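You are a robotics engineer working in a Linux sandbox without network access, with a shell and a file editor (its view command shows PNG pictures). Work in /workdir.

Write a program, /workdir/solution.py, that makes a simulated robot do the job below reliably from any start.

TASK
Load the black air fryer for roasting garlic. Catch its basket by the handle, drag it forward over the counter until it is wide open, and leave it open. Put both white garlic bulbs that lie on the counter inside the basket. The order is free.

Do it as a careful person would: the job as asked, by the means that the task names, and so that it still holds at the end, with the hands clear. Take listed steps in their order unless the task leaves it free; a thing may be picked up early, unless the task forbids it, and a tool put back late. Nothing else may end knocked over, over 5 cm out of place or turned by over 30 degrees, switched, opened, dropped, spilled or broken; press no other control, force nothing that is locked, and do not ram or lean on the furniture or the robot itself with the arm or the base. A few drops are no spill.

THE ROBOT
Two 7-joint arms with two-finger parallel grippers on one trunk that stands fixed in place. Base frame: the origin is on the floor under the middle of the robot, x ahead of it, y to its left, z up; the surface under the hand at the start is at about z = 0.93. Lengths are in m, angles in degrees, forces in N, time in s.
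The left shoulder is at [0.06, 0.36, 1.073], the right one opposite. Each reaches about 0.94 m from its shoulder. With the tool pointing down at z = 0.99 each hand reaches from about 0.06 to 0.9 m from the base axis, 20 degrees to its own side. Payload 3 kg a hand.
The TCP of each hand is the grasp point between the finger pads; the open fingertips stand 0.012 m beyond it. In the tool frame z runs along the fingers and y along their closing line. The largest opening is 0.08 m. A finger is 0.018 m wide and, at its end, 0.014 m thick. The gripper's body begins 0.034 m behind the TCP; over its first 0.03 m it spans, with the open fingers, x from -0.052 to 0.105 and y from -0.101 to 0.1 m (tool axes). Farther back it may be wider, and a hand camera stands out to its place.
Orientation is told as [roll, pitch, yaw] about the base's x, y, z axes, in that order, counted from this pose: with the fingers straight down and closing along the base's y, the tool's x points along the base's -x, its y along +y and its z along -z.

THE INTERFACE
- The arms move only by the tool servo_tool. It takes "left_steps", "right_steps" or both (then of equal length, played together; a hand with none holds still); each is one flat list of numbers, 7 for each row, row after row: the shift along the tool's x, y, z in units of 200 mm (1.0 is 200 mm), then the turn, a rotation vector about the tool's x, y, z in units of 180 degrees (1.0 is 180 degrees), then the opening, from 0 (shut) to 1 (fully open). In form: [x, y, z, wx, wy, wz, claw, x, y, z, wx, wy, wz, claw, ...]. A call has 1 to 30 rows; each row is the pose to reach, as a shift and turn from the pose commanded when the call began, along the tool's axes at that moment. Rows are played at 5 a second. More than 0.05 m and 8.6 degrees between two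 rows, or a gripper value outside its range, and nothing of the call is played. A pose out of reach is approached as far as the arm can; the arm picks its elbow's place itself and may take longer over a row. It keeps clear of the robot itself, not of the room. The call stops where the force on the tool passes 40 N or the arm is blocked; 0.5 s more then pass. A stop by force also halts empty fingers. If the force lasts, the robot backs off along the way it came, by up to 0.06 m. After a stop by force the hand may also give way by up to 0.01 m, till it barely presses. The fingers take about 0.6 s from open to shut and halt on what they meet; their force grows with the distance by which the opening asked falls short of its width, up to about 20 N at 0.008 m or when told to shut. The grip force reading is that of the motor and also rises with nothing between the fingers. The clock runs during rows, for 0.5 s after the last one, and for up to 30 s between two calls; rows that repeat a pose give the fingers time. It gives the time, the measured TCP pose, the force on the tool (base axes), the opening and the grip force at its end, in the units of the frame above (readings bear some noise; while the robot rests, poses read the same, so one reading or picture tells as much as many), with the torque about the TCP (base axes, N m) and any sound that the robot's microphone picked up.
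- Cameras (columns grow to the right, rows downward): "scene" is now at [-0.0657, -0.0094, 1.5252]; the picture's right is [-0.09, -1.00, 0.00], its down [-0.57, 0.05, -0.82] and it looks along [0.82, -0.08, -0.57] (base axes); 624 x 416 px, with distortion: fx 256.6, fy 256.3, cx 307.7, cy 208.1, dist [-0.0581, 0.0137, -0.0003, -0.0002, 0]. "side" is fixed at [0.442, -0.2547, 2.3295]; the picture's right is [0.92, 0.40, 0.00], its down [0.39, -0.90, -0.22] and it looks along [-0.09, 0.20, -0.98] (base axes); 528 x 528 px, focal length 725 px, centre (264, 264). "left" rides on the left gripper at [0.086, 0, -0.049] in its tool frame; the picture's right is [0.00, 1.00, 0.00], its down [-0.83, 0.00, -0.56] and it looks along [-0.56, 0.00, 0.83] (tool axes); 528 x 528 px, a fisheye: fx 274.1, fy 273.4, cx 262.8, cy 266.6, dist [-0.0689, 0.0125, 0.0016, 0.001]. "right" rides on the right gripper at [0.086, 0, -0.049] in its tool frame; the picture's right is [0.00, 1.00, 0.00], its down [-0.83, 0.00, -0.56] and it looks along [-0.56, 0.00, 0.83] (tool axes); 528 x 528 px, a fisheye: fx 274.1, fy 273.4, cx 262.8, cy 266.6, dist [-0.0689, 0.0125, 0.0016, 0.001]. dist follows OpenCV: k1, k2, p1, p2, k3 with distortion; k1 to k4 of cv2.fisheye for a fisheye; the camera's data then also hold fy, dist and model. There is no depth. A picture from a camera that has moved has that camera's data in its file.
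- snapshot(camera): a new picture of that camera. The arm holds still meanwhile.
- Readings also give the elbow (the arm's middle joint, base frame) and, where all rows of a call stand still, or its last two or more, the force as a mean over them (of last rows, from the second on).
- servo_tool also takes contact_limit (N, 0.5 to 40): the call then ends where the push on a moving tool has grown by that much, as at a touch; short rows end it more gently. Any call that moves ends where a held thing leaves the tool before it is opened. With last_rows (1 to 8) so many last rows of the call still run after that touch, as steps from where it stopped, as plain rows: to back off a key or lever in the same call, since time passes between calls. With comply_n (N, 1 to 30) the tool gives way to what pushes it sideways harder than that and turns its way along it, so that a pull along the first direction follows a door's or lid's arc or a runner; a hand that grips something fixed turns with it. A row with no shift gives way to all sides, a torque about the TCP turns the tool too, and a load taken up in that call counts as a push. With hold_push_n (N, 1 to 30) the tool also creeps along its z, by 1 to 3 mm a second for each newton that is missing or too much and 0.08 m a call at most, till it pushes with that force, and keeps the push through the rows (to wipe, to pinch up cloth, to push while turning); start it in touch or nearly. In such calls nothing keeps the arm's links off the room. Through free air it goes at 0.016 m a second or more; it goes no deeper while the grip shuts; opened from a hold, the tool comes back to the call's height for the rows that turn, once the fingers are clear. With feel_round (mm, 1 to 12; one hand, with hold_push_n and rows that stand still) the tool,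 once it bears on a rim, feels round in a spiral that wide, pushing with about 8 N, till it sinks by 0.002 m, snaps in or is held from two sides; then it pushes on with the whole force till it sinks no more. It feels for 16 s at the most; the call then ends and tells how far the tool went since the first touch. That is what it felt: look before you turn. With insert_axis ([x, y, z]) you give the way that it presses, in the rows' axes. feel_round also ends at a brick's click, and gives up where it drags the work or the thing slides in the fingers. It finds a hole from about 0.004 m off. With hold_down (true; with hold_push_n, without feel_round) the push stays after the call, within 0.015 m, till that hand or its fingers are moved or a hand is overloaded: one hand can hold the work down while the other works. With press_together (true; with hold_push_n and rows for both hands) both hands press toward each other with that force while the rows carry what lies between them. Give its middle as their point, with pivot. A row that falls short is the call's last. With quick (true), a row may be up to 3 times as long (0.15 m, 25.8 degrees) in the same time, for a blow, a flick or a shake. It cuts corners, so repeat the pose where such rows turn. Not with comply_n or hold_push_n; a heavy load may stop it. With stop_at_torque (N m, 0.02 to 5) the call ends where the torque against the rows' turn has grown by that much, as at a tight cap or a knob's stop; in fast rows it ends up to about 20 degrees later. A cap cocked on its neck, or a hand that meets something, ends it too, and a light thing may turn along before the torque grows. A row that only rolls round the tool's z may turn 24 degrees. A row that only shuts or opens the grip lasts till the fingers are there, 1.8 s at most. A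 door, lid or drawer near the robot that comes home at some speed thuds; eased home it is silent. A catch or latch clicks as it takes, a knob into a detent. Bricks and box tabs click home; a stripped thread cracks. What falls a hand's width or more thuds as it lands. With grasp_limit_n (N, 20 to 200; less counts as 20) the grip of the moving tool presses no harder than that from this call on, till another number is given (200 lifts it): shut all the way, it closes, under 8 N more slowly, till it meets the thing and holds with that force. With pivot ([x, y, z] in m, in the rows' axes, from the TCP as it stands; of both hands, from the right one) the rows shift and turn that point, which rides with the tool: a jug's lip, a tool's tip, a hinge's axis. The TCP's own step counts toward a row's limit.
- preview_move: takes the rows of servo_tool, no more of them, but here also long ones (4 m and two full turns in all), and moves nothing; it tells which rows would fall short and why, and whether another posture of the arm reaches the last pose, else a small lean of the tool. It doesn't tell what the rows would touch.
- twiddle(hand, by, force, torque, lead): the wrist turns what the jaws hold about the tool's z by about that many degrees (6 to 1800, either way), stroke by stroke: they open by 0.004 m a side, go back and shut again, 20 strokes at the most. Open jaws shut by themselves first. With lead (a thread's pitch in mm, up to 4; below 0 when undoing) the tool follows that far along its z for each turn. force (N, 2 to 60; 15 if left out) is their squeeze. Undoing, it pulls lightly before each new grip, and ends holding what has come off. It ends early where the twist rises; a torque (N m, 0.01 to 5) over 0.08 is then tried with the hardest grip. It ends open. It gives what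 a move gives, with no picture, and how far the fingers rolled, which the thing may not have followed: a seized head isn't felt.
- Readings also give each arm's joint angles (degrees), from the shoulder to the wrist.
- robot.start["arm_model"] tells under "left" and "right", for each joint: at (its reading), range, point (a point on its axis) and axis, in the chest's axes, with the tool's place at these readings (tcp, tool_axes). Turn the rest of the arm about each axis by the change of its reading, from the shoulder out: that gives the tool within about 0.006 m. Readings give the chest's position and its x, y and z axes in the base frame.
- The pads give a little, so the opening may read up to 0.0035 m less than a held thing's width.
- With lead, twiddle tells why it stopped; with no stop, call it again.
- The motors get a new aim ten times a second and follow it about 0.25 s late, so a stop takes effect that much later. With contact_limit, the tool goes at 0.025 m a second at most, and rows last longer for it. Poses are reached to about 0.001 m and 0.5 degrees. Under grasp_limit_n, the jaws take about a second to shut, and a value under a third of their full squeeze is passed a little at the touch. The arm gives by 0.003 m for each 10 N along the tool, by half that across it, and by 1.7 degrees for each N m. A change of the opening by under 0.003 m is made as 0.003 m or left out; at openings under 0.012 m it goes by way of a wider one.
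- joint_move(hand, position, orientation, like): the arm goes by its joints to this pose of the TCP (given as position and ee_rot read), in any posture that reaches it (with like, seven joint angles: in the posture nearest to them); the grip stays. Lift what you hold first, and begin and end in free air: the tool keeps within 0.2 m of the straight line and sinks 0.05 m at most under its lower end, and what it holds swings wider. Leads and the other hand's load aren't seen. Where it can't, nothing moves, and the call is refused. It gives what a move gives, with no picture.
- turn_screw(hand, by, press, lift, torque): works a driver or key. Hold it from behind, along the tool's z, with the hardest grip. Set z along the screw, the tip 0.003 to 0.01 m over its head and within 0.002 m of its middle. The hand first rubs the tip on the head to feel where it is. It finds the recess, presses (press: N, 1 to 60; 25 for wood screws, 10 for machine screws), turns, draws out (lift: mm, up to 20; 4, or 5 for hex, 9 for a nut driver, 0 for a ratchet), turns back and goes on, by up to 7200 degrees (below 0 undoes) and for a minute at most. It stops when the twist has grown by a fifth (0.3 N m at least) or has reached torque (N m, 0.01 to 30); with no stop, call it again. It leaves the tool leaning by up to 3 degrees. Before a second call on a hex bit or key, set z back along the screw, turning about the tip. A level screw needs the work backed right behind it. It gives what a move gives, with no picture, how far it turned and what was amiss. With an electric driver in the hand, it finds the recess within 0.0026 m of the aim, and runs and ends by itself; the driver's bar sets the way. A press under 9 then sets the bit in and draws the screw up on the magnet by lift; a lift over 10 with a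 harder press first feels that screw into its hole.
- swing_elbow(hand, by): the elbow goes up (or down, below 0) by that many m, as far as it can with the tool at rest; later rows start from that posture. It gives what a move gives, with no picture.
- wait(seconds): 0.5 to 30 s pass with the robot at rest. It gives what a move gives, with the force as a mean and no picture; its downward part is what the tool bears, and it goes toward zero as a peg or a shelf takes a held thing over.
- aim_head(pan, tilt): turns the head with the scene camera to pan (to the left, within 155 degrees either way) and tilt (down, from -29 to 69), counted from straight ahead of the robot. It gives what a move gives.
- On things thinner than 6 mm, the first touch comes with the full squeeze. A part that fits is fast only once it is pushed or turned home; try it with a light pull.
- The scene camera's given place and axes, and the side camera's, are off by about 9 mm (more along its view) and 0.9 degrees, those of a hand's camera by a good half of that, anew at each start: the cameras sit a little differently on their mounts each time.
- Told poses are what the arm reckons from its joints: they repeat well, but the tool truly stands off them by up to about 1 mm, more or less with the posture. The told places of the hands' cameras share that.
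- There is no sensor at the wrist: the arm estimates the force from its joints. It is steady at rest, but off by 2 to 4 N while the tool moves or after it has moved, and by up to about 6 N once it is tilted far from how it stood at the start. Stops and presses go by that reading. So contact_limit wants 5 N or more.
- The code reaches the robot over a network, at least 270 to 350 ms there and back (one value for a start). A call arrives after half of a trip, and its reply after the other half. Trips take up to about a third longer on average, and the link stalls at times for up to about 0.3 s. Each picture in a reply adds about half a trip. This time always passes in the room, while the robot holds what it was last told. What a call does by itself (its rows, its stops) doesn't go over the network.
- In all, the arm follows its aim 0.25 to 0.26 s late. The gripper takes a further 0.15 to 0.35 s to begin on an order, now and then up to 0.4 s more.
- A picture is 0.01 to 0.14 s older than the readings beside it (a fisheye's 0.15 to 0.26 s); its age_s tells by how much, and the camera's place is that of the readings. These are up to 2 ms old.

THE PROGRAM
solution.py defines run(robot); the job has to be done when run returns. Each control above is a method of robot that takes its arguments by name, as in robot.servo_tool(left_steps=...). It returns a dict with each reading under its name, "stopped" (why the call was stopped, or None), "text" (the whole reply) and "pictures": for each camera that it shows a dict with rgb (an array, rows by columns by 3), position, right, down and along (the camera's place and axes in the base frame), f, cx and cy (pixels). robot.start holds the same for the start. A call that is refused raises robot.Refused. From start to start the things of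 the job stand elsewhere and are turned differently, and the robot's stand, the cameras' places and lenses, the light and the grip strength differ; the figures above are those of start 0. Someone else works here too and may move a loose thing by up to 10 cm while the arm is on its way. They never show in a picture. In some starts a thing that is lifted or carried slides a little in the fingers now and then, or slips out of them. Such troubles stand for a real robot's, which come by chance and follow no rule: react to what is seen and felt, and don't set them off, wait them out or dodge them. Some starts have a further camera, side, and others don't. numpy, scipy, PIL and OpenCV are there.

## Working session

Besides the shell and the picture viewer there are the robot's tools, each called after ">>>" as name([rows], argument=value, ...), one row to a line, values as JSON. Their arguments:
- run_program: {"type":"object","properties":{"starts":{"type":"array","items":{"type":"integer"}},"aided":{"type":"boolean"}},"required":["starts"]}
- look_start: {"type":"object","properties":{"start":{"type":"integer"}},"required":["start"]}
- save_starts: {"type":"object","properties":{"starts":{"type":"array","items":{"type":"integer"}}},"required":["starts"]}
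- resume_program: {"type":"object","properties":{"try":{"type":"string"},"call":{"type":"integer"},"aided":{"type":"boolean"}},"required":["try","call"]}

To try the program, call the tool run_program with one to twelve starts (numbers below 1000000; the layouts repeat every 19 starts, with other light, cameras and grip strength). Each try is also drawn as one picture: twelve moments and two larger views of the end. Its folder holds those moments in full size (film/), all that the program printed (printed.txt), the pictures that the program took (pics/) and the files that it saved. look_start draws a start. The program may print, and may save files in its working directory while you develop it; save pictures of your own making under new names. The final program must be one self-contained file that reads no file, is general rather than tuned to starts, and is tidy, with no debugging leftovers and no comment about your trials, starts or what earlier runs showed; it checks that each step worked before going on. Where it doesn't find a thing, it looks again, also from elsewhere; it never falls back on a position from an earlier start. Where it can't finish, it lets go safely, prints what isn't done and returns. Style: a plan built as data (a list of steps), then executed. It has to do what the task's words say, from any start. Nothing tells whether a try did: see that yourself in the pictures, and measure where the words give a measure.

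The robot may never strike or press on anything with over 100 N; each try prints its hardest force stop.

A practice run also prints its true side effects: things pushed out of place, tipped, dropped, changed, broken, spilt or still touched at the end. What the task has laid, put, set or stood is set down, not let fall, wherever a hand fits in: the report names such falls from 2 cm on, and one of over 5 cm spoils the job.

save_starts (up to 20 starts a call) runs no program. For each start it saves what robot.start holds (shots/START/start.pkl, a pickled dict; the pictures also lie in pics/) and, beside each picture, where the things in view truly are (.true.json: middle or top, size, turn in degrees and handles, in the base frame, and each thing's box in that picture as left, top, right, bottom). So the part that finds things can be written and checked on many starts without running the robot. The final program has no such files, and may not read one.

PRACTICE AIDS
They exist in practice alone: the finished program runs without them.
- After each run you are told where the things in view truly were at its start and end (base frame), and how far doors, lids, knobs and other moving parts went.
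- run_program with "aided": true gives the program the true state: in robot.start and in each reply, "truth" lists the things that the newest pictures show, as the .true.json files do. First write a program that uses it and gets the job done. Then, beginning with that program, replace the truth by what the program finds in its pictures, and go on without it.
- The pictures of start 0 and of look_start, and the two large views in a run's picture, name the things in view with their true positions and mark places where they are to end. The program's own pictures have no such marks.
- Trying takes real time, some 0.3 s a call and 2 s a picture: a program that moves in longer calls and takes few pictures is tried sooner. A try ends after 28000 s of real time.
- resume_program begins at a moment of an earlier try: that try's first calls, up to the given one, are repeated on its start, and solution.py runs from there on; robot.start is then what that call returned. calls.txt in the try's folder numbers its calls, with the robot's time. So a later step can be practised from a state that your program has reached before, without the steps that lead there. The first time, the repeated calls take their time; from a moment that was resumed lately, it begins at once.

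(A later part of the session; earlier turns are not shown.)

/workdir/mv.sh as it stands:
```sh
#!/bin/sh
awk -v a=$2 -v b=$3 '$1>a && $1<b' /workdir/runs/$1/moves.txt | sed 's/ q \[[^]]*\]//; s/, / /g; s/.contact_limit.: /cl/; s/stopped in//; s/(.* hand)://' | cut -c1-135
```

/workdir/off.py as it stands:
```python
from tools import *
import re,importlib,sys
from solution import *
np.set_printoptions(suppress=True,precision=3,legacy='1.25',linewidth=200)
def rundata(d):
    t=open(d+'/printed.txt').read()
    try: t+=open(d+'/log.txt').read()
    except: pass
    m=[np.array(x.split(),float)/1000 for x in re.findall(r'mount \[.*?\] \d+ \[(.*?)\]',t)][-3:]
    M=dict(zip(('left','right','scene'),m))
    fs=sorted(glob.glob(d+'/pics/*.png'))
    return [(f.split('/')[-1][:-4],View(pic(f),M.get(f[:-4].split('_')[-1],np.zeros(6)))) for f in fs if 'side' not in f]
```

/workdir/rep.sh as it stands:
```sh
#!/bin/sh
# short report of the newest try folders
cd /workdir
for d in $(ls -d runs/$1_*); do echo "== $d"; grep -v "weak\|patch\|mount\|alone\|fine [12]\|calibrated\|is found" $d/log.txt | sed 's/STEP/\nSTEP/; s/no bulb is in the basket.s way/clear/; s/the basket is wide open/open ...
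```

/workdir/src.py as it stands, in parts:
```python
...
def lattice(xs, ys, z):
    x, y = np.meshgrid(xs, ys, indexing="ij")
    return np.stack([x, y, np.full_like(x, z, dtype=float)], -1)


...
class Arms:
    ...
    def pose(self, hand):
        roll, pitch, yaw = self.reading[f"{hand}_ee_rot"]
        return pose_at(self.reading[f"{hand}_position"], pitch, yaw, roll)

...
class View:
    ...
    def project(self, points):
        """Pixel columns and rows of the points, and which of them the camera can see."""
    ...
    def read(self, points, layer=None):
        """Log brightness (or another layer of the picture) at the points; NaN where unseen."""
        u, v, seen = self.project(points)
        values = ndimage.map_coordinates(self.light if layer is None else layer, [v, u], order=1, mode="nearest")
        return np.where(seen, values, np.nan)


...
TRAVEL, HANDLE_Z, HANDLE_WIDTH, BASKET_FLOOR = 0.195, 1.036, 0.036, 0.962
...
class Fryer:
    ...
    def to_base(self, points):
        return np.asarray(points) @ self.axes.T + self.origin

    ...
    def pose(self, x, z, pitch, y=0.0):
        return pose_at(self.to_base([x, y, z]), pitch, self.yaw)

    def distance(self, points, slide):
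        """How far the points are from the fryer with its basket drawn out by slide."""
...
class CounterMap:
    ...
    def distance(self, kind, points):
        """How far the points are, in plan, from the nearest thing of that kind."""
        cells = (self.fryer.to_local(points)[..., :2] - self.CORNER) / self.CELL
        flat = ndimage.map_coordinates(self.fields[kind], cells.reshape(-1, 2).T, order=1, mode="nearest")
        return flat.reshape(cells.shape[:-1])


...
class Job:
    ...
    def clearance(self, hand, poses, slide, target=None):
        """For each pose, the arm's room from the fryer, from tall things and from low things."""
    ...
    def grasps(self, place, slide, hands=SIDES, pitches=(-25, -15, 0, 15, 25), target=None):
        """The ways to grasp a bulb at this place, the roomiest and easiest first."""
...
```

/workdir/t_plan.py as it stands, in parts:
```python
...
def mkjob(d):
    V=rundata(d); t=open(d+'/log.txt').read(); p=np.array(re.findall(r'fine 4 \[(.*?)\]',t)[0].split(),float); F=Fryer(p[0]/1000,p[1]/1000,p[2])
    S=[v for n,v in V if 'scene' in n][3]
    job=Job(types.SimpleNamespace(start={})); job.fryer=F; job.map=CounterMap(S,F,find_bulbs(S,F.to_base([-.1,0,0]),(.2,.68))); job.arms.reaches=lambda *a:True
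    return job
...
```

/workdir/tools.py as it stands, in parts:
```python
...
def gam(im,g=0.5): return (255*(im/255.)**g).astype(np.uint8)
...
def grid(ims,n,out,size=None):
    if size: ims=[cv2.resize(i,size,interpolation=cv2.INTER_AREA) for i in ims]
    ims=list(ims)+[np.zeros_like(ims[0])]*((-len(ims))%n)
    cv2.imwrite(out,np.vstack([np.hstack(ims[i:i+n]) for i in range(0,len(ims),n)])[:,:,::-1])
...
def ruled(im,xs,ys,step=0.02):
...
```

>>> run_program(starts=[100,101,102,104,105])

```text
start 100: the program ran to its end; ended at 272 s after 122 calls; force stops 0; side effects: none; picture: runs/013_start100/film.png
truly, at the start (base frame, m): air fryer basket middle [0.717, 0.1, 1.018], slid to 0.0 (shut 0.0, open 0.195); garlic bulb middle [0.493, 0.518, 0.957], turned 86.0 degrees; garlic bulb middle [0.388, 0.308, 0.957], turned -170.0 degrees; microwave time dial middle [0.553, 0.391, 1.087], turned to -0.0 degrees (shut 0.0, open 330.0); air fryer timer dial middle [0.648, 0.055, 1.16], turned to 0.0 degrees (shut 0.0, open 270.0); microwave stop button middle [0.562, 0.413, 0.979], slid to -0.0 (shut 0.0, open 0.002); microwave start button middle [0.562, 0.369, 0.979], slid to -0.0 (shut 0.0, open 0.002); air fryer temperature dial middle [0.648, 0.145, 1.16], turned to 0.0 degrees (shut 0.0, open 270.0); microwave door middle [0.578, 0.636, 1.081], turned to 0.0 degrees (shut 0.0, open 100.0); rice cooker lid middle [0.733, -0.28, 1.145], turned -90.0 degrees; bread roll middle [0.43, 0.68, 0.953]; rice cooker heat dial middle [0.603, -0.28, 0.982], turned to 210.0 degrees (shut 210.0, open 0.0); empanada middle [0.445, -0.239, 0.941], turned 90.0 degrees; rice cooker middle [0.733, -0.28, 1.025], turned -90.0 degrees; bread roll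 middle [0.44, 0.79, 0.953]
truly, at the end (base frame, m): air fryer basket middle [0.717, 0.1, 1.018], slid to 0.0 (shut 0.0, open 0.195); garlic bulb middle [0.491, 0.525, 0.957], turned 82.0 degrees; garlic bulb middle [0.388, 0.308, 0.957], turned -170.0 degrees; microwave time dial middle [0.553, 0.391, 1.087], turned to -0.0 degrees (shut 0.0, open 330.0); microwave stop button middle [0.562, 0.413, 0.979], slid to -0.0 (shut 0.0, open 0.002); microwave door middle [0.578, 0.636, 1.081], turned to 0.0 degrees (shut 0.0, open 100.0); microwave start button middle [0.562, 0.369, 0.979], slid to -0.0 (shut 0.0, open 0.002); bread roll middle [0.43, 0.68, 0.953]; empanada middle [0.445, -0.239, 0.941], turned 90.0 degrees; rice cooker heat dial middle [0.603, -0.28, 0.982], turned to 210.0 degrees (shut 210.0, open 0.0)
truly, parts that move: air fryer basket slides from 0 (shut) to 195 (open) mm: 0 at the start, 0 to 0 on the way, 0 at the end; microwave time dial turns from 0 (shut) to 330 (open) degrees: -0 at the start, -0 to -0 on the way, -0 at the end; air fryer timer dial turns from 0 (shut) to 270 (open) degrees: 0 at the start, 0 to 0 on the way, 0 at the end; microwave stop button slides from 0 (shut) to 2 (open) mm: -0 at the start, -0 to -0 on the way, -0 at the end; microwave start button slides from 0 (shut) to 2 (open) mm: -0 at the start, -0 to -0 on the way, -0 at the end; air fryer temperature dial turns from 0 (shut) to 270 (open) degrees: 0 at the start, 0 to 0 on the way, 0 at the end; microwave door turns from 0 (shut) to 100 (open) degrees: 0 at the start, 0 to 0 on the way, 0 at the end; rice cooker heat dial turns from 210 (shut) to 0 (open) degrees: 210 at the start, 210 to 210 on the way, 210 at the end
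Setback: stopped in row 5 (left hand): the force on the tool changed by as much as was asked
Setback: stopped in row 6 (left hand): the force on the tool changed by as much as was asked
Setback: stopped in row 5 (left hand): the force on the tool changed by as much as was asked
Setback: stopped in row 6 (left hand): the force on the tool changed by as much as was asked
Not done: misplaced; the basket is wide open; one bulb is in the basket; dropped; both bulbs are in the basket

start 101: the program ran to its end; ended at 489 s after 189 calls; force stops 0; side effects: none; picture: runs/013_start101/film.png
truly, at the start (base frame, m): air fryer basket middle [0.667, 0.05, 1.018], slid to 0.0 (shut 0.0, open 0.195); garlic bulb middle [0.332, 0.197, 0.957], turned 19.0 degrees; garlic bulb middle [0.346, 0.09, 0.957], turned -167.0 degrees; air fryer timer dial middle [0.598, 0.005, 1.16], turned to 0.0 degrees (shut 0.0, open 270.0); microwave time dial middle [0.503, 0.342, 1.087], turned to -0.0 degrees (shut 0.0, open 330.0); air fryer temperature dial middle [0.598, 0.095, 1.16], turned to 0.0 degrees (shut 0.0, open 270.0); rice cooker lid middle [0.683, -0.33, 1.145], turned -90.0 degrees; microwave start button middle [0.512, 0.319, 0.979], slid to -0.0 (shut 0.0, open 0.002); microwave stop button middle [0.512, 0.363, 0.979], slid to -0.0 (shut 0.0, open 0.002); rice cooker heat dial middle [0.553, -0.33, 0.982], turned to 210.0 degrees (shut 210.0, open 0.0); microwave door middle [0.528, 0.586, 1.081], turned to 0.0 degrees (shut 0.0, open 100.0); rice cooker middle [0.683, -0.33, 1.025], turned -90.0 degrees; rice cooker plug middle [0.938, -0.18, 1.13], turned -90.0 degrees; empanada middle [0.395, -0.403, 0.941], turned 90.0 degrees; rice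 cooker cord middle [0.876, -0.216, 0.972]; bread roll middle [0.38, 0.63, 0.953]
truly, at the end (base frame, m): air fryer basket middle [0.472, 0.05, 1.018], slid to 0.195 (shut 0.0, open 0.195); garlic bulb middle [0.621, 0.051, 0.989], turned 15.0 degrees; air fryer basket inside top [0.55, 0.05, 0.962], turned -90.0 degrees; garlic bulb middle [0.55, 0.05, 0.979], turned -100.0 degrees; microwave time dial middle [0.503, 0.342, 1.087], turned to -0.0 degrees (shut 0.0, open 330.0); empanada middle [0.395, -0.403, 0.941], turned 90.0 degrees; microwave door middle [0.528, 0.586, 1.081], turned to 0.0 degrees (shut 0.0, open 100.0); bread roll middle [0.38, 0.63, 0.953]; microwave stop button middle [0.512, 0.363, 0.979], slid to -0.0 (shut 0.0, open 0.002); microwave start button middle [0.512, 0.319, 0.979], slid to -0.0 (shut 0.0, open 0.002); rice cooker heat dial middle [0.553, -0.33, 0.982], turned to 210.0 degrees (shut 210.0, open 0.0); bread roll middle [0.39, 0.74, 0.953]; rice cooker lid middle [0.683, -0.33, 1.145], turned -90.0 degrees
truly, parts that move: air fryer basket slides from 0 (shut) to 195 (open) mm: 0 at the start, 0 to 195 on the way, 195 at the end; air fryer timer dial turns from 0 (shut) to 270 (open) degrees: 0 at the start, 0 to 0 on the way, 0 at the end; microwave time dial turns from 0 (shut) to 330 (open) degrees: -0 at the start, -0 to -0 on the way, -0 at the end; air fryer temperature dial turns from 0 (shut) to 270 (open) degrees: 0 at the start, 0 to 0 on the way, 0 at the end; microwave start button slides from 0 (shut) to 2 (open) mm: -0 at the start, -0 to -0 on the way, -0 at the end; microwave stop button slides from 0 (shut) to 2 (open) mm: -0 at the start, -0 to -0 on the way, -0 at the end; rice cooker heat dial turns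 from 210 (shut) to 0 (open) degrees: 210 at the start, 210 to 210 on the way, 210 at the end; microwave door turns from 0 (shut) to 100 (open) degrees: 0 at the start, 0 to 0 on the way, 0 at the end
Done: the basket is open, with both bulbs inside.

start 102: the program ran to its end; ended at 614 s after 252 calls; force stops 0; side effects: none; picture: runs/013_start102/film.png
truly, at the start (base frame, m): air fryer basket middle [0.617, 0.0, 1.018], slid to 0.0 (shut 0.0, open 0.195); garlic bulb middle [0.437, -0.186, 0.957], turned -18.0 degrees; garlic bulb middle [0.284, -0.254, 0.957], turned 65.0 degrees; air fryer temperature dial middle [0.548, 0.045, 1.16], turned to 0.0 degrees (shut 0.0, open 270.0); air fryer timer dial middle [0.548, -0.045, 1.16], turned to 0.0 degrees (shut 0.0, open 270.0); rice cooker lid middle [0.633, -0.38, 1.145], turned -90.0 degrees; rice cooker heat dial middle [0.503, -0.38, 0.982], turned to 210.0 degrees (shut 210.0, open 0.0); rice cooker middle [0.633, -0.38, 1.025], turned -90.0 degrees; microwave time dial middle [0.453, 0.292, 1.087], turned to -0.0 degrees (shut 0.0, open 330.0); microwave start button middle [0.462, 0.269, 0.979], slid to -0.0 (shut 0.0, open 0.002); microwave stop button middle [0.462, 0.314, 0.979], slid to -0.0 (shut 0.0, open 0.002); rice cooker plug middle [0.888, -0.23, 1.13], turned -90.0 degrees; air fryer plug middle [0.888, 0.185, 1.2], turned -90.0 degrees; rice cooker cord middle [0.826, -0.266, 0.972]
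truly, at the end (base frame, m): air fryer basket middle [0.423, 0.0, 1.018], slid to 0.1948 (shut 0.0, open 0.195); garlic bulb middle [0.571, 0.0, 0.989], turned -23.0 degrees; air fryer basket inside top [0.5, 0.0, 0.962], turned -90.0 degrees; garlic bulb middle [0.497, -0.285, 0.955], turned 45.0 degrees; microwave door middle [0.478, 0.536, 1.081], turned to 0.0 degrees (shut 0.0, open 100.0); microwave time dial middle [0.453, 0.292, 1.087], turned to -0.0 degrees (shut 0.0, open 330.0); bread roll middle [0.33, 0.58, 0.953]; rice cooker heat dial middle [0.505, -0.377, 0.982], turned to 210.0 degrees (shut 210.0, open 0.0); microwave stop button middle [0.462, 0.314, 0.979], slid to -0.0 (shut 0.0, open 0.002); microwave start button middle [0.462, 0.269, 0.979], slid to -0.0 (shut 0.0, open 0.002); empanada middle [0.345, -0.664, 0.941], turned 90.0 degrees; rice cooker lid middle [0.639, -0.379, 1.145], turned -91.0 degrees; bread roll middle [0.34, 0.69, 0.953]; rice cooker middle [0.635, -0.379, 1.025], turned -91.0 degrees; microwave turntable middle [0.658, 0.528, 0.978], turned to 0.0 degrees (shut 0.0, open 90.0)
truly, parts that move: air fryer basket slides from 0 (shut) to 195 (open) mm: 0 at the start, 0 to 194.9 on the way, 194.8 at the end; air fryer temperature dial turns from 0 (shut) to 270 (open) degrees: 0 at the start, 0 to 0 on the way, 0 at the end; air fryer timer dial turns from 0 (shut) to 270 (open) degrees: 0 at the start, 0 to 0 on the way, 0 at the end; rice cooker heat dial turns from 210 (shut) to 0 (open) degrees: 210 at the start, 210 to 210 on the way, 210 at the end; microwave time dial turns from 0 (shut) to 330 (open) degrees: -0 at the start, -0 to -0 on the way, -0 at the end; microwave start button slides from 0 (shut) to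 2 (open) mm: -0 at the start, -0 to -0 on the way, -0 at the end; microwave stop button slides from 0 (shut) to 2 (open) mm: -0 at the start, -0 to -0 on the way, -0 at the end; microwave door turns from 0 (shut) to 100 (open) degrees: 0 at the start, 0 to 0 on the way, 0 at the end
Setback: stopped in row 14 (right hand): the force on the tool changed by as much as was asked
Setback: stopped in row 17 (right hand): the force on the tool changed by as much as was asked
Setback: stopped in row 6 (right hand): the force on the tool changed by as much as was asked
Setback: stopped in row 6 (right hand): the force on the tool changed by as much as was asked
Setback: stopped in row 18 (right hand): the force on the tool changed by as much as was asked
Setback: stopped in row 4 (right hand): the force on the tool changed by as much as was asked
Setback: stopped in row 11 (right hand): the force on the tool changed by as much as was asked
Setback: stopped in row 6 (right hand): the force on the tool changed by as much as was asked
Setback: stopped in row 18 (right hand): the force on the tool changed by as much as was asked
Not done: dropped; both bulbs are in the basket

start 104: the program ran to its end; ended at 284 s after 128 calls; force stops 0; side effects: none; picture: runs/013_start104/film.png
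truly, at the start (base frame, m): air fryer basket middle [0.717, 0.0, 1.018], slid to 0.0 (shut 0.0, open 0.195); garlic bulb middle [0.388, 0.303, 0.957], turned 153.0 degrees; garlic bulb middle [0.499, -0.203, 0.957], turned -167.0 degrees; microwave time dial middle [0.553, 0.292, 1.087], turned to -0.0 degrees (shut 0.0, open 330.0); air fryer temperature dial middle [0.648, 0.045, 1.16], turned to 0.0 degrees (shut 0.0, open 270.0); microwave start button middle [0.562, 0.27, 0.979], slid to -0.0 (shut 0.0, open 0.002); microwave stop button middle [0.562, 0.314, 0.979], slid to -0.0 (shut 0.0, open 0.002); air fryer timer dial middle [0.648, -0.045, 1.16], turned to 0.0 degrees (shut 0.0, open 270.0); rice cooker heat dial middle [0.603, -0.38, 0.982], turned to 210.0 degrees (shut 210.0, open 0.0); rice cooker lid middle [0.733, -0.38, 1.145], turned -90.0 degrees; microwave door middle [0.578, 0.536, 1.081], turned to 0.0 degrees (shut 0.0, open 100.0); rice cooker middle [0.733, -0.38, 1.025], turned -90.0 degrees; empanada middle [0.41, -0.5, 0.941], turned 90.0 degrees; microwave turntable middle [0.758, 0.528, 0.978], turned to 0.0 degrees (shut 0.0, open 90.0); bread roll middle [0.43, 0.58, 0.953]
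truly, at the end (base frame, m): air fryer basket middle [0.717, 0.0, 1.018], slid to 0.0 (shut 0.0, open 0.195); garlic bulb middle [0.386, 0.309, 0.957], turned 171.0 degrees; garlic bulb middle [0.499, -0.203, 0.957], turned -167.0 degrees; empanada middle [0.41, -0.5, 0.941], turned 90.0 degrees; microwave door middle [0.578, 0.536, 1.081], turned to 0.0 degrees (shut 0.0, open 100.0); bread roll middle [0.43, 0.58, 0.953]; microwave time dial middle [0.553, 0.292, 1.087], turned to -0.0 degrees (shut 0.0, open 330.0); microwave stop button middle [0.562, 0.314, 0.979], slid to -0.0 (shut 0.0, open 0.002); bread roll middle [0.44, 0.69, 0.953]; rice cooker heat dial middle [0.603, -0.38, 0.982], turned to 210.0 degrees (shut 210.0, open 0.0); microwave start button middle [0.562, 0.27, 0.979], slid to -0.0 (shut 0.0, open 0.002); rice cooker lid middle [0.733, -0.38, 1.145], turned -90.0 degrees
truly, parts that move: air fryer basket slides from 0 (shut) to 195 (open) mm: 0 at the start, 0 to 0 on the way, 0 at the end; microwave time dial turns from 0 (shut) to 330 (open) degrees: -0 at the start, -0 to -0 on the way, -0 at the end; air fryer temperature dial turns from 0 (shut) to 270 (open) degrees: 0 at the start, 0 to 0 on the way, 0 at the end; microwave start button slides from 0 (shut) to 2 (open) mm: -0 at the start, -0 to -0 on the way, -0 at the end; microwave stop button slides from 0 (shut) to 2 (open) mm: -0 at the start, -0 to -0 on the way, -0 at the end; air fryer timer dial turns from 0 (shut) to 270 (open) degrees: 0 at the start, 0 to 0 on the way, 0 at the end; rice cooker heat dial turns from 210 (shut) to 0 (open) degrees: 210 at the start, 210 to 210 on the way, 210 at the end; microwave door turns from 0 (shut) to 100 (open) degrees: 0 at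 the start, 0 to 0 on the way, 0 at the end
Setback: stopped in row 10 (left hand): the force on the tool changed by as much as was asked
Setback: stopped in row 4 (left hand): the force on the tool changed by as much as was asked
Setback: stopped in row 4 (left hand): the force on the tool changed by as much as was asked
Setback: stopped in row 9 (left hand): the force on the tool changed by as much as was asked
Not done: misplaced; no bulb is in the basket's way; the basket is wide open; one bulb is in the basket; dropped; both bulbs are in the basket

start 105: the program ran to its end; ended at 396 s after 148 calls; force stops 0; side effects: none; picture: runs/013_start105/film.png
truly, at the start (base frame, m): air fryer basket middle [0.667, 0.1, 1.018], slid to 0.0 (shut 0.0, open 0.195); garlic bulb middle [0.37, -0.098, 0.957], turned 3.0 degrees; garlic bulb middle [0.497, -0.202, 0.957], turned -90.0 degrees; air fryer temperature dial middle [0.598, 0.145, 1.16], turned to 0.0 degrees (shut 0.0, open 270.0); air fryer timer dial middle [0.598, 0.055, 1.16], turned to 0.0 degrees (shut 0.0, open 270.0); rice cooker heat dial middle [0.553, -0.28, 0.982], turned to 210.0 degrees (shut 210.0, open 0.0); rice cooker lid middle [0.683, -0.28, 1.145], turned -90.0 degrees; microwave time dial middle [0.502, 0.392, 1.087], turned to -0.0 degrees (shut 0.0, open 330.0); rice cooker middle [0.683, -0.28, 1.025], turned -90.0 degrees; microwave start button middle [0.512, 0.37, 0.979], slid to -0.0 (shut 0.0, open 0.002); microwave stop button middle [0.512, 0.414, 0.979], slid to -0.0 (shut 0.0, open 0.002); empanada middle [0.396, -0.556, 0.941], turned 90.0 degrees
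truly, at the end (base frame, m): air fryer basket middle [0.473, 0.1, 1.018], slid to 0.1945 (shut 0.0, open 0.195); garlic bulb middle [0.555, 0.1, 0.989], turned 6.0 degrees; air fryer basket inside top [0.55, 0.1, 0.962], turned -90.0 degrees; garlic bulb middle [0.621, 0.099, 0.989], turned -112.0 degrees; microwave time dial middle [0.502, 0.392, 1.087], turned to -0.0 degrees (shut 0.0, open 330.0); empanada middle [0.396, -0.556, 0.941], turned 90.0 degrees; microwave stop button middle [0.512, 0.414, 0.979], slid to -0.0 (shut 0.0, open 0.002); microwave door middle [0.528, 0.636, 1.081], turned to 0.0 degrees (shut 0.0, open 100.0); microwave start button middle [0.512, 0.37, 0.979], slid to -0.0 (shut 0.0, open 0.002); bread roll middle [0.38, 0.68, 0.953]; rice cooker heat dial middle [0.553, -0.28, 0.982], turned to 210.0 degrees (shut 210.0, open 0.0); rice cooker lid middle [0.683, -0.28, 1.145], turned -90.0 degrees; air fryer temperature dial middle [0.598, 0.145, 1.16], turned to 0.0 degrees (shut 0.0, open 270.0); bread roll middle [0.39, 0.79, 0.953]
truly, parts that move: air fryer basket slides from 0 (shut) to 195 (open) mm: 0 at the start, 0 to 194.9 on the way, 194.5 at the end; air fryer temperature dial turns from 0 (shut) to 270 (open) degrees: 0 at the start, 0 to 0 on the way, 0 at the end; air fryer timer dial turns from 0 (shut) to 270 (open) degrees: 0 at the start, 0 to 0 on the way, 0 at the end; rice cooker heat dial turns from 210 (shut) to 0 (open) degrees: 210 at the start, 210 to 210 on the way, 210 at the end; microwave time dial turns from 0 (shut) to 330 (open) degrees: -0 at the start, -0 to -0 on the way, -0 at the end; microwave start button slides from 0 (shut) to 2 (open) mm: -0 at the start, -0 to -0 on the way, -0 at the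 end; microwave stop button slides from 0 (shut) to 2 (open) mm: -0 at the start, -0 to -0 on the way, -0 at the end; microwave door turns from 0 (shut) to 100 (open) degrees: 0 at the start, 0 to 0 on the way, 0 at the end
Done: the basket is open, with both bulbs inside.
```

```bash
cd /workdir && ./rep.sh 013 260 | sed 's/the force on the tool.\{0,40\}//; s/stopped in //' | grep -v rough | cut -c1-230; for s in 100 102 104; do echo $s; grep "stopped" runs/013_start$s/moves.txt | sed 's/stopped in.*//; s/, / /g' | cut -c1-170; done
```

```text
== runs/013_start100
STEP misplaced 59.6| grasp left 2.5 -25 [-0.096 0.419] [[0.226 0.037 0.025]]| MISPLACE [-0.068 0.372 0.953] 9.7|SETBACK row 5 (left hand): loose [[-0.096, 0.422], [-0.205, 0.206]]
STEP misplaced 114.1| grasp left 2.6 -25 [-0.096 0.422] [[0.228 0.037 0.022]]| MISPLACE [-0.068 0.372 0.953] 8.8|SETBACK row 6 (left hand):  loose [[-0.098, 0.424], [-0.205, 0.206]]
STEP misplaced 166.7| grasp left 1.4 -25 [-0.098 0.424] [[0.231 0.043 0.019]]| MISPLACE [-0.068 0.372 0.953] 9.7|SETBACK row 5 (left hand):  loose [[-0.099, 0.426], [-0.205, 0.206]]
STEP misplaced 219.0| grasp left 1.3 -25 [-0.099 0.426] [[0.233 0.044 0.017]]| MISPLACE [-0.068 0.372 0.953] 9.7|SETBACK row 6 (left hand):  loose [[-0.098, 0.427], [-0.205, 0.205]]|

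== runs/013_start101
STEP misplaced 60.9| grasp left 0.1 -15 [-0.196 0.038] [[0.137 0.23 0.015]]| grasp left 0.0 -15 [-0.209 -0.042] [[0.148 0.237 0.069]]| MISPLACE [-0.011 0.131 0.953] 9.8| slide 0.002| loose [[-0.007, 0.132], [-0.21, 0.145]]
STEP clear 150.7| grasp left 0.2 -15 [-0.21 0.145] [[0.162 0.185 0.11 ]]| slide 0.001| loose [[-0.007, 0.132], [-0.149, 0.25]]
STEP clear 189.4| grasp left 7.1 0 [-0.007 0.132] [[0.007 0.034 0.067]]| slide 0.002| loose [[-0.15, 0.25], [-0.151, 0.37]]
STEP open 266.3| pulled 0.1949 True y 0.0499| slide 0.191| loose [[-0.15, 0.251], [-0.152, 0.371]]
STEP one 304.9| grasp left 0.0 -15 [-0.15 0.251] [[0.026 0.098 0.016]]| inside [[0.0815, 0.0014, 0.979]]| slide 0.191| loose [[-0.151, 0.371]]
STEP dropped 391.3| grasp left 0.0 -15 [-0.151 0.371] [[0.138 0.1 0.036]]| DROP [-0.138 0.175 1.15 ]| slide 0.191| loose [[-0.201, 0.187]]
STEP both 415.0| grasp left 0.2 0 [-0.201 0.187] [[0.04 0.144 0.142]]| inside [[0.0805, 0.0009, 0.979], [0.0165, 0.001, 0.979]]| slide 0.191| loose []|

== runs/013_start102
STEP misplaced 59.5| grasp right 0.8 15 [-0.207 -0.258] [[0.182 0.145 0.086]]| MISPLACE [ 0.019 -0.293 0.953] 7.1| slide 0.007| loose [[-0.053, -0.189], [0.017, -0.291]]
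STEP clear 123.0| grasp right 0.0 -15 [-0.053 -0.189] [[0.076 0.093 0.05 ]]| slide 0.009| loose [[-0.092, -0.282], [0.018, -0.291]]
STEP open 162.1| pulled 0.1946 True y 0.0001| slide 0.193| inside []| loose [[-0.093, -0.281], [0.018, -0.291]]
STEP one 215.8| grasp right 0.0 -15 [-0.093 -0.281] [[0.044 0.095 0.058]]| inside [[0.0815, 0.0001, 0.979]]| slide 0.193| inside [[0.0785, 0.0011, 0.979]]| loose [[0.017, -0.291]]
STEP dropped 316.9| grasp right 7.0 -15 [ 0.017 -0.291] [[0.027 0.021 0.21 ]]|SETBACK row 14 (right hand): side [[0.0785, 0.0006, 0.979]]| loose [[0.018, -0.291]]
STEP dropped 385.7| grasp right 7.0 -15 [ 0.018 -0.291] [[0.027 0.021 0.21 ]]|SETBACK row 17 (right hand): in row 6 (right hand): the force on the tool changed by as muc 418.4|SETBACK stop
STEP dropped 462.6| grasp right 7.0 -15 [ 0.018 -0.291] [[0.027 0.021 0.21 ]]|SETBACK row 18 (right hand): in row 4 (right hand): the force on the tool changed by as muc 495.2|SETBACK stop
STEP dropped 543.3| grasp right 7.0 -15 [ 0.018 -0.291] [[0.027 0.021 0.21 ]]|SETBACK row 18 (right hand): side [[0.0785, 0.0011, 0.979]]| loose [[0.018, -0.291]]|

== runs/013_start104
STEP misplaced 60.9| grasp left 0.1 -15 [-0.209 0.299] [[0.239 0.157 0.118]]| MISPLACE [-0.087 0.437 0.953] 5.0|SETBACK row 10 (left hand): ose [[-0.209, 0.301], [-0.092, -0.205]]
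STEP misplaced 121.5| grasp left 0.1 -15 [-0.209 0.301] [[0.24 0.158 0.119]]| MISPLACE [-0.087 0.437 0.953] 5.0|SETBACK row 4 (left hand): loose [[-0.209, 0.302], [-0.093, -0.206]]
STEP misplaced 177.3| grasp left 0.1 -15 [-0.209 0.302] [[0.24 0.158 0.119]]| MISPLACE [-0.087 0.437 0.953] 5.0|SETBACK row 4 (left hand): loose [[-0.209, 0.304], [-0.092, -0.205]]
STEP misplaced 226.6| grasp left 0.2 -15 [-0.209 0.304] [[0.241 0.158 0.119]]| MISPLACE [-0.087 0.437 0.953] 5.0|SETBACK row 9 (left hand): loose [[-0.211, 0.305], [-0.093, -0.206]]|

== runs/013_start105
STEP misplaced 62.1| grasp right 0.0 -15 [-0.171 -0.201] [[0.169 0.193 0.102]]| MISPLACE [-0.001 -0.447 0.953] 5.5| slide -0.0| loose [[-0.042, -0.305], [0.003, -0.448]]
STEP open 127.7| pulled 0.1947 True y 0.1002| slide 0.192| loose [[-0.042, -0.304], [0.003, -0.447]]
STEP one 166.1| grasp right 0.7 -25 [-0.042 -0.304] [[0.067 0.05 0.053]]| inside [[0.079, -0.0001, 0.979]]| slide 0.192| loose [[0.003, -0.447]]
STEP dropped 255.0| grasp right 11.0 -25 [ 0.003 -0.447] [[0.204 0.011 0.073]]| DROP [-0.137 -0.176 1.15 ]| slide 0.192| loose [[-0.148, -0.177]]
STEP both 319.4| grasp right 0.3 -15 [-0.148 -0.177] [[0.018 0.161 0.145]]| inside [[0.08, -0.0001, 0.979], [0.0135, 0.0, 0.979]]| slide 0.192| loose []|

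100
85.4 left [0.4997 0.5152 1.1497] [0.2 -25.0 14.9] F [-2.5 3.8 -1.4] gap 0.0488 q [4.3 -31.8 -22.4 144.1 -16.1 41.4 7.2] {'contact_limit': 10} 
102.7 left [0.4958 0.5216 0.9539] [0.0 -25.0 14.8] F [-0.4 0.7 1.9] gap 0.0488 q [8.6 -9.5 -32.3 158.4 -11.3 5.0 1.4] {'contact_limit': 6} 
136.9 left [0.5014 0.5156 1.1494] [-0.1 -24.9 10.9] F [-1.4 4.4 0.8] gap 0.0488 q [5.3 -31.6 -23.8 143.8 -14.0 41.3 1.5] {'contact_limit': 10} 
155.3 left [0.496 0.5242 0.9526] [0.1 -25.0 15.2] F [1.0 1.3 2.2] gap 0.0488 q [7.5 -9.0 -31.2 158.3 -10.2 4.8 0.7] {'contact_limit': 6} 
189.4 left [0.501 0.5158 1.1496] [-0.1 -24.9 15.0] F [-2.4 4.6 -0.8] gap 0.0488 q [2.1 -31.0 -20.5 143.9 -13.9 41.1 5.5] {'contact_limit': 10} 
207.4 left [0.4964 0.5258 0.9523] [0.0 -24.9 14.9] F [-0.4 1.3 1.3] gap 0.0488 q [7.6 -8.8 -31.0 158.1 -7.5 4.9 -1.9] {'contact_limit': 6} 
242.0 left [0.5012 0.5159 1.1496] [0.0 -25.0 15.3] F [-1.3 3.2 -1.1] gap 0.0488 q [1.3 -30.9 -19.7 144.1 -13.5 40.8 5.6] {'contact_limit': 10} 
259.9 left [0.4956 0.5266 0.9531] [-0.1 -25.0 14.8] F [-1.1 1.6 1.8] gap 0.0488 q [7.4 -9.0 -30.8 158.3 -6.6 4.8 -3.0] {'contact_limit': 6} 
102
108.1 right [0.5083 -0.291 0.9582] [0.1 -24.9 -29.8] F [-1.6 -1.1 1.0] gap 0.0486 q [-21.0 -12.4 30.6 155.5 -31.2 18.2 68.2] {'contact_limit': 6} 
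149.0 right [0.3991 -0.2782 0.9533] [0.3 -15.1 0.0] F [-0.1 -0.9 -0.1] gap 0.0494 q [13.9 -29.8 -0.6 172.7 -9.0 22.6 21.2] {'contact_limit': 6} 
187.3 right [0.2972 0.0002 1.036] [-0.1 -35.0 0.0] F [-1.6 -3.5 2.6] gap 0.036 q [18.6 -33.2 46.6 155.6 -14.1 32.7 74.5] {'contact_limit': 10} 
256.1 right [0.5344 -0.0005 0.9857] [0.1 -14.8 -0.7] F [0.2 -1.9 1.4] gap 0.0486 q [31.2 9.1 7.4 123.7 -17.5 36.8 52.2] {'contact_limit': 6} 
343.2 right [0.501 -0.2884 0.9747] [0.3 -15.6 -29.6] F [-0.6 -0.5 0.7] gap 0.0795 q [18.4 -13.1 -8.3 152.4 -23.4 30.3 58.8] {'contact_limit': 10} 
412.6 right [0.5013 -0.2883 0.9642] [0.1 -15.8 -29.5] F [-3.3 0.0 1.4] gap 0.0795 q [14.9 -11.6 -5.0 152.9 -23.4 28.2 59.1] {'contact_limit': 10} 
416.6 right [0.5008 -0.2894 0.9754] [-0.2 -15.4 -29.7] F [-4.1 0.4 1.8] gap 0.0795 q [15.1 -13.1 -4.9 152.3 -22.1 30.8 58.0] {'contact_limit': 10} 
420.8 right [0.5014 -0.2889 0.9921] [-0.3 -15.5 -29.6] F [-1.1 0.1 0.4] gap 0.0795 q [15.4 -15.1 -4.7 151.4 -21.0 33.7 56.9] {'contact_limit': 10} 
489.8 right [0.5021 -0.2881 0.9617] [0.2 -15.8 -30.2] F [-5.2 1.1 2.8] gap 0.0795 q [12.4 -11.0 -2.4 152.8 -22.8 27.7 59.4] {'contact_limit': 10} 
493.4 right [0.5013 -0.2888 0.9665] [-0.2 -15.3 -29.8] F [-4.4 1.4 0.1] gap 0.0795 q [12.7 -11.8 -2.5 152.5 -21.6 29.3 58.0] {'contact_limit': 10} 
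498.5 right [0.5017 -0.289 0.999] [0.1 -15.5 -30.3] F [-4.4 -1.4 1.6] gap 0.0795 q [13.2 -15.9 -2.4 151.1 -19.3 34.4 56.0] {'contact_limit': 10} 
502.6 right [0.5025 -0.2885 1.013] [-0.1 -15.6 -30.0] F [-4.6 0.4 0.6] gap 0.0795 q [13.4 -17.4 -2.3 150.1 -18.4 36.9 55.0] {'contact_limit': 10} 
570.4 right [0.5019 -0.2893 0.96] [-0.2 -15.5 -29.8] F [-1.4 -0.1 0.1] gap 0.0795 q [9.5 -10.8 0.5 152.8 -21.6 27.9 58.1] {'contact_limit': 10} 
104
88.9 left [0.4997 0.4021 1.1503] [-0.3 -22.0 14.8] F [1.4 -0.8 -2.2] gap 0.052 q [22.2 -35.8 -23.7 144.7 -25.2 49.4 28.1] {'contact_limit': 10} 
109.9 left [0.3874 0.3045 0.9528] [0.1 -15.1 15.4] F [1.4 -1.1 -0.2] gap 0.052 q [19.6 -33.7 -13.1 173.7 -28.7 28.2 47.3] {'contact_limit': 6} 
145.6 left [0.4934 0.3815 1.1499] [-0.3 -20.9 14.9] F [-2.2 -0.4 -3.2] gap 0.0514 q [24.0 -36.5 -22.4 145.0 -24.8 51.3 30.8] {'contact_limit': 10} 
165.5 left [0.3862 0.3053 0.9531] [0.0 -14.8 14.9] F [1.1 -0.1 -0.5] gap 0.051 q [22.2 -34.3 -16.6 173.6 -31.5 29.2 48.4] {'contact_limit': 6} 
201.3 left [0.4941 0.3804 1.1497] [-0.1 -20.4 14.9] F [-2.7 2.2 -1.3] gap 0.0501 q [24.7 -36.3 -22.8 144.5 -25.1 52.0 31.1] {'contact_limit': 10} 
214.9 left [0.3879 0.3081 0.953] [0.0 -15.1 15.0] F [1.4 0.9 -0.7] gap 0.0501 q [20.8 -34.0 -15.5 173.7 -30.9 28.5 47.6] {'contact_limit': 6} 
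251.5 left [0.4998 0.4015 1.1499] [0.1 -22.0 14.6] F [-1.5 -1.1 -1.6] gap 0.0486 q [22.0 -35.7 -23.3 144.7 -25.3 49.3 28.1] {'contact_limit': 10} 
272.1 left [0.3879 0.3101 0.9536] [-0.2 -14.9 15.1] F [1.2 0.7 0.5] gap 0.0484 q [19.8 -34.1 -14.7 173.8 -29.3 28.4 46.1] {'contact_limit': 6} 
```

```bash
cd /workdir && ./mv.sh 011_start24 0 400 | grep -A7 "0.51[0-9]* 0.95.*grip"; cat > t_g.py <<'E'
from off import *
import solution; solution.dbg=lambda *a:None
V=dict(rundata('runs/013_start100')); print([n for n in V if 'left' in n])
V2=dict(rundata('runs/013_start102')); print([n for n in V2 if 'right' in n])
ims=[gam(V[n].picture['rgb'],0.8) for n in [n for n in V if 'left' in n][1:4]+[n for n in V if 'left' in n][6:7]]
ims+=[gam(V2[n].picture['rgb'],0.8) for n in [n for n in V2 if 'right' in n][1:2]+[n for n in V2 if 'right' in n][-2:-1]]
grid(ims,3,'v/a.png',(440,440))
E
python3 t_g.py
```

```text
['000_left', '007_left', '011_left', '014_left', '023_left', '026_left', '043_left', '071_left', '099_left', '126_left']
['000_right', '009_right', '013_right', '016_right', '031_right', '034_right', '044_right', '077_right', '100_right', '127_right', '157_right', '180_right', '207_right', '241_right', '278_right']
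```

View /workdir/v/a.png

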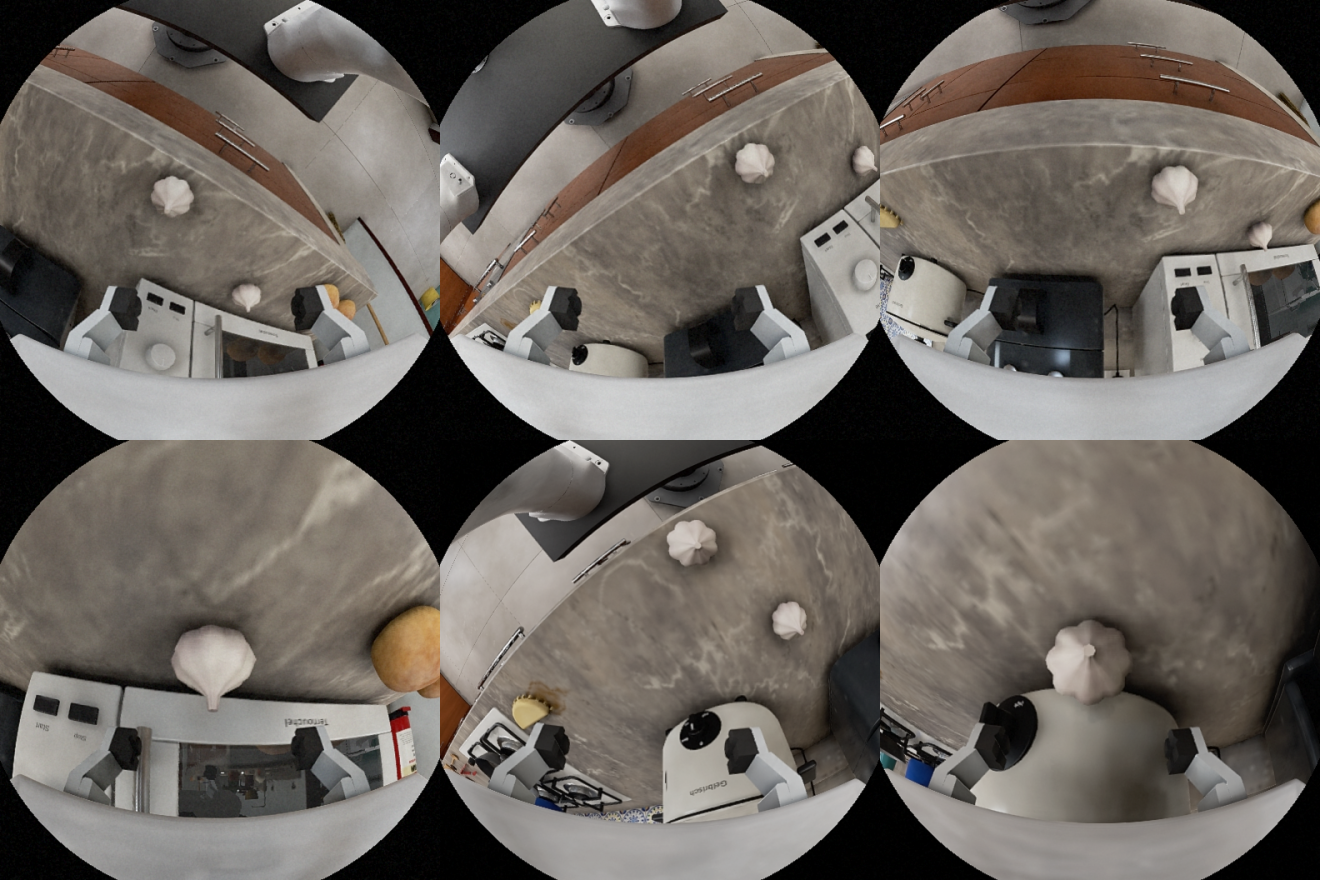

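```bash
cd /workdir && cat > t_g.py <<'E'
from t_plan import *
d='runs/013_start100'; V=dict(rundata(d)); job=mkjob(d); F=job.fryer
# bar: bright thin vertical line; search x,y by ridge response in several views
vs=[V[n] for n in ('007_left','014_left','043_left','071_left')]+[v for n,v in V.items() if 'scene' in n][1:2]
best=[]
for x in np.arange(-.1,-.02,.002):
  for y in np.arange(.35,.42,.002):
    P=F.to_base(np.array([[x,y,z] for z in np.linspace(1.02,1.12,12)]))
    R=[v.read(P) for v in vs]; 
    best.append((x,y,[np.nanmean(r) if np.isfinite(r).any() else np.nan for r in R]))
# rectified slices at z=1.06 from each view
ims=[]
xs=np.arange(0.06,-.16,-.0007); ys=np.arange(.5,.2,-.0007)
for v in vs[:3]+vs[4:]:
    G=F.to_base(lattice(xs,ys,1.03)); u,w,s=v.project(G)
    im=cv2.remap(v.picture['rgb'],u.astype('f4'),w.astype('f4'),cv2.INTER_CUBIC)
    im[np.abs(job.map.distance('tall',G)-.003)<.0007]=(255,0,0)
    ims.append(ruled(im,ys,xs))
d='runs/013_start102'; V=dict(rundata(d)); job=mkjob(d); F=job.fryer
p=pic(d+'/pics/000_side.png') if glob.glob(d+'/pics/000_side.png') else None
for dd in ('runs/012_start55','runs/011_start36'):
  if p is None and glob.glob(dd+'/pics/000_side.png'): p=pic(dd+'/pics/000_side.png'); job=mkjob(dd); F=job.fryer
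for z,ys in ((1.1,np.arange(-.2,-.5,-.0007)),(1.15,np.arange(.5,.2,-.0007))):
    xs=np.arange(0.12,-.1,-.0007)[:315]; ys=ys[:429]
    G=F.to_base(lattice(xs,ys,z)); uv=project(p,G).astype('f4')
    im=cv2.remap(p['rgb'],uv[...,0],uv[...,1],cv2.INTER_CUBIC)
    im[np.abs(job.map.distance('tall',G)-.003)<.0007]=(255,0,0)
    ims.append(ruled(im,ys,xs))
grid(ims,3,'v/a.png',(429,315))
E
python3 t_g.py; ./mv.sh 011_start24 100 400 | grep -B2 -A6 "left.*grip" | sed -n 1,14p
```

```text
108.4 left [0.3695 0.3052 1.0208] [0.0 -15.0 15.2] F [0.5 1.0 1.5] gap 0.08  
113.4 left [0.3892 0.3089 0.9532] [-0.1 -15.0 15.1] F [0.3 0.3 2.3] gap 0.08 {cl10} 
115.6 left [0.3892 0.3089 0.9532] [-0.1 -15.0 15.1] F [0.5 0.3 2.3] gap 0.0515 grip 
117.8 left [0.3887 0.3088 1.0334] [-0.1 -15.0 15.1] F [0.4 1.1 -1.6] gap 0.0515  
119.9 left [0.3895 0.3094 1.1503] [-0.1 -14.9 14.6] F [0.2 1.5 -2.0] gap 0.0515  
122.7 left [0.4831 0.1027 1.159] [0.3 -19.9 -0.3] F [-0.2 1.8 -1.0] gap 0.0515  
124.9 left [0.5773 0.1021 1.16] [-0.1 -20.1 -0.6] F [-0.1 1.0 -0.2] gap 0.0515  
130.1 left [0.6186 0.1011 1.0912] [-0.1 -27.0 -0.8] F [0.5 0.8 -0.1] gap 0.0515 {cl10} 
135.1 left [0.6272 0.1029 1.0247] [0.3 -26.2 -0.5] F [1.8 -1.1 0.3] gap 0.0515 {cl10} 
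139.3 left [0.6281 0.1021 1.0062] [0.0 -18.5 -0.5] F [0.3 0.8 1.1] gap 0.0515 {cl6} 
143.6 left [0.6351 0.1012 0.9852] [0.1 -14.9 -0.5] F [0.8 2.1 0.8] gap 0.0515 {cl6}  row 17  the force on the tool changed by as much a
147.4 left [0.6341 0.1012 0.9854] [0.1 -14.9 -0.5] F [1.2 1.5 0.4] gap 0.0755 grip 
149.1 left [0.6341 0.1012 0.9854] [0.1 -14.9 -0.5] F [1.1 1.4 0.3] gap 0.0755 grip 
153.7 left [0.6058 0.1021 0.9845] [-0.3 0.0 -0.5] F [1.9 0.6 0.4] gap 0.0755 {cl10} 
```

View /workdir/v/a.png

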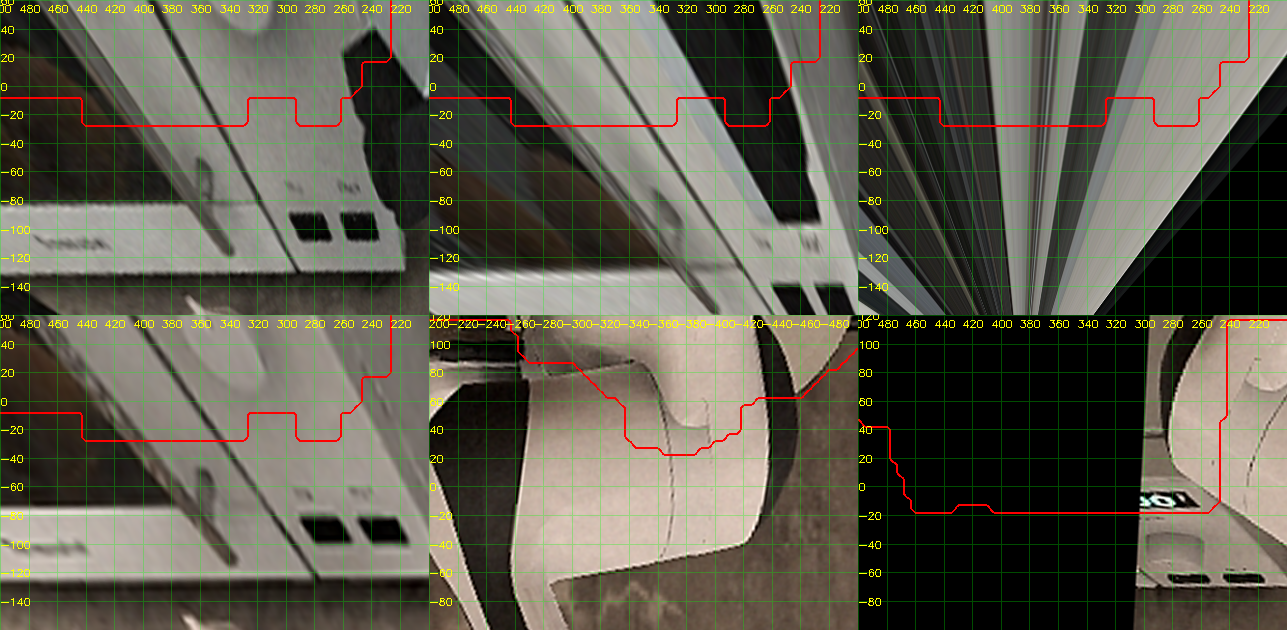

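```bash
cd /workdir && grep preview runs/013_start102/log.txt | tail -3 | cut -c1-330; ./mv.sh 011_start24 185 225 | cut -c1-70; cat > t_g.py <<'E'
from t_plan import *
job=mkjob('runs/013_start102'); F=job.fryer; b=F.to_base([.018,-.291,.947])
for sl in (0,TRAVEL):
  for g in job.grasps(b,sl)[:6]: print(sl,round(g.cost,1),g.pitch,Rotation.from_matrix(g.pose.axes@np.diag([-1,1,-1])).as_euler('xyz',degrees=True)[2].round(),job.clearance(g.hand,[g.pose],sl,b))
E
python3 t_g.py
```

```text
187.2 left [0.2981 0.4492 1.2209] [-0.1 -0.3 0.0] F [1.4 0.9 -0.9] gap
191.7 left [0.4672 0.5139 1.016] [0.3 -24.9 14.6] F [1.2 -0.5 -1.1] ga
196.7 left [0.4961 0.5205 0.9534] [0.3 -24.9 15.1] F [0.5 1.1 0.4] gap
198.9 left [0.496 0.5205 0.9534] [0.3 -24.9 15.1] F [0.4 1.1 0.4] gap 
201.1 left [0.495 0.5207 1.0331] [-0.2 -24.8 15.3] F [1.0 1.7 -1.7] ga
203.2 left [0.4946 0.5207 1.1494] [-0.1 -24.7 15.3] F [0.5 1.0 0.4] ga
207.4 left [0.4812 0.1034 1.1606] [0.0 -20.5 -0.7] F [-0.9 2.9 0.2] ga
209.6 left [0.5776 0.1019 1.1608] [0.0 -20.1 -0.5] F [1.4 1.0 -0.6] ga
214.8 left [0.6187 0.1023 1.09] [-0.2 -26.5 -0.3] F [1.2 1.3 1.0] gap 
219.8 left [0.6267 0.1025 1.0243] [0.4 -26.3 -0.8] F [1.8 1.3 -0.8] ga
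0 6.2 -25 -30.0 [[0.05  0.024 0.211]]
0 6.7 -25 -45.0 [[0.05  0.023 0.224]]
0 8.9 -15 -30.0 [[0.054 0.016 0.21 ]]
0 10.0 -15 -15.0 [[0.057 0.013 0.208]]
0 10.3 -25 -15.0 [[0.058 0.012 0.205]]
0 10.3 -15 -45.0 [[0.062 0.013 0.22 ]]
0.195 6.2 -25 -30.0 [[0.022 0.024 0.211]]
0.195 8.9 -15 -30.0 [[0.027 0.016 0.21 ]]
0.195 10.0 -15 -15.0 [[0.037 0.013 0.208]]
0.195 10.3 -25 -15.0 [[0.038 0.012 0.205]]
0.195 10.5 -15 -45.0 [[0.019 0.013 0.22 ]]
0.195 16.0 -25 0.0 [[0.051 0.    0.206]]
```

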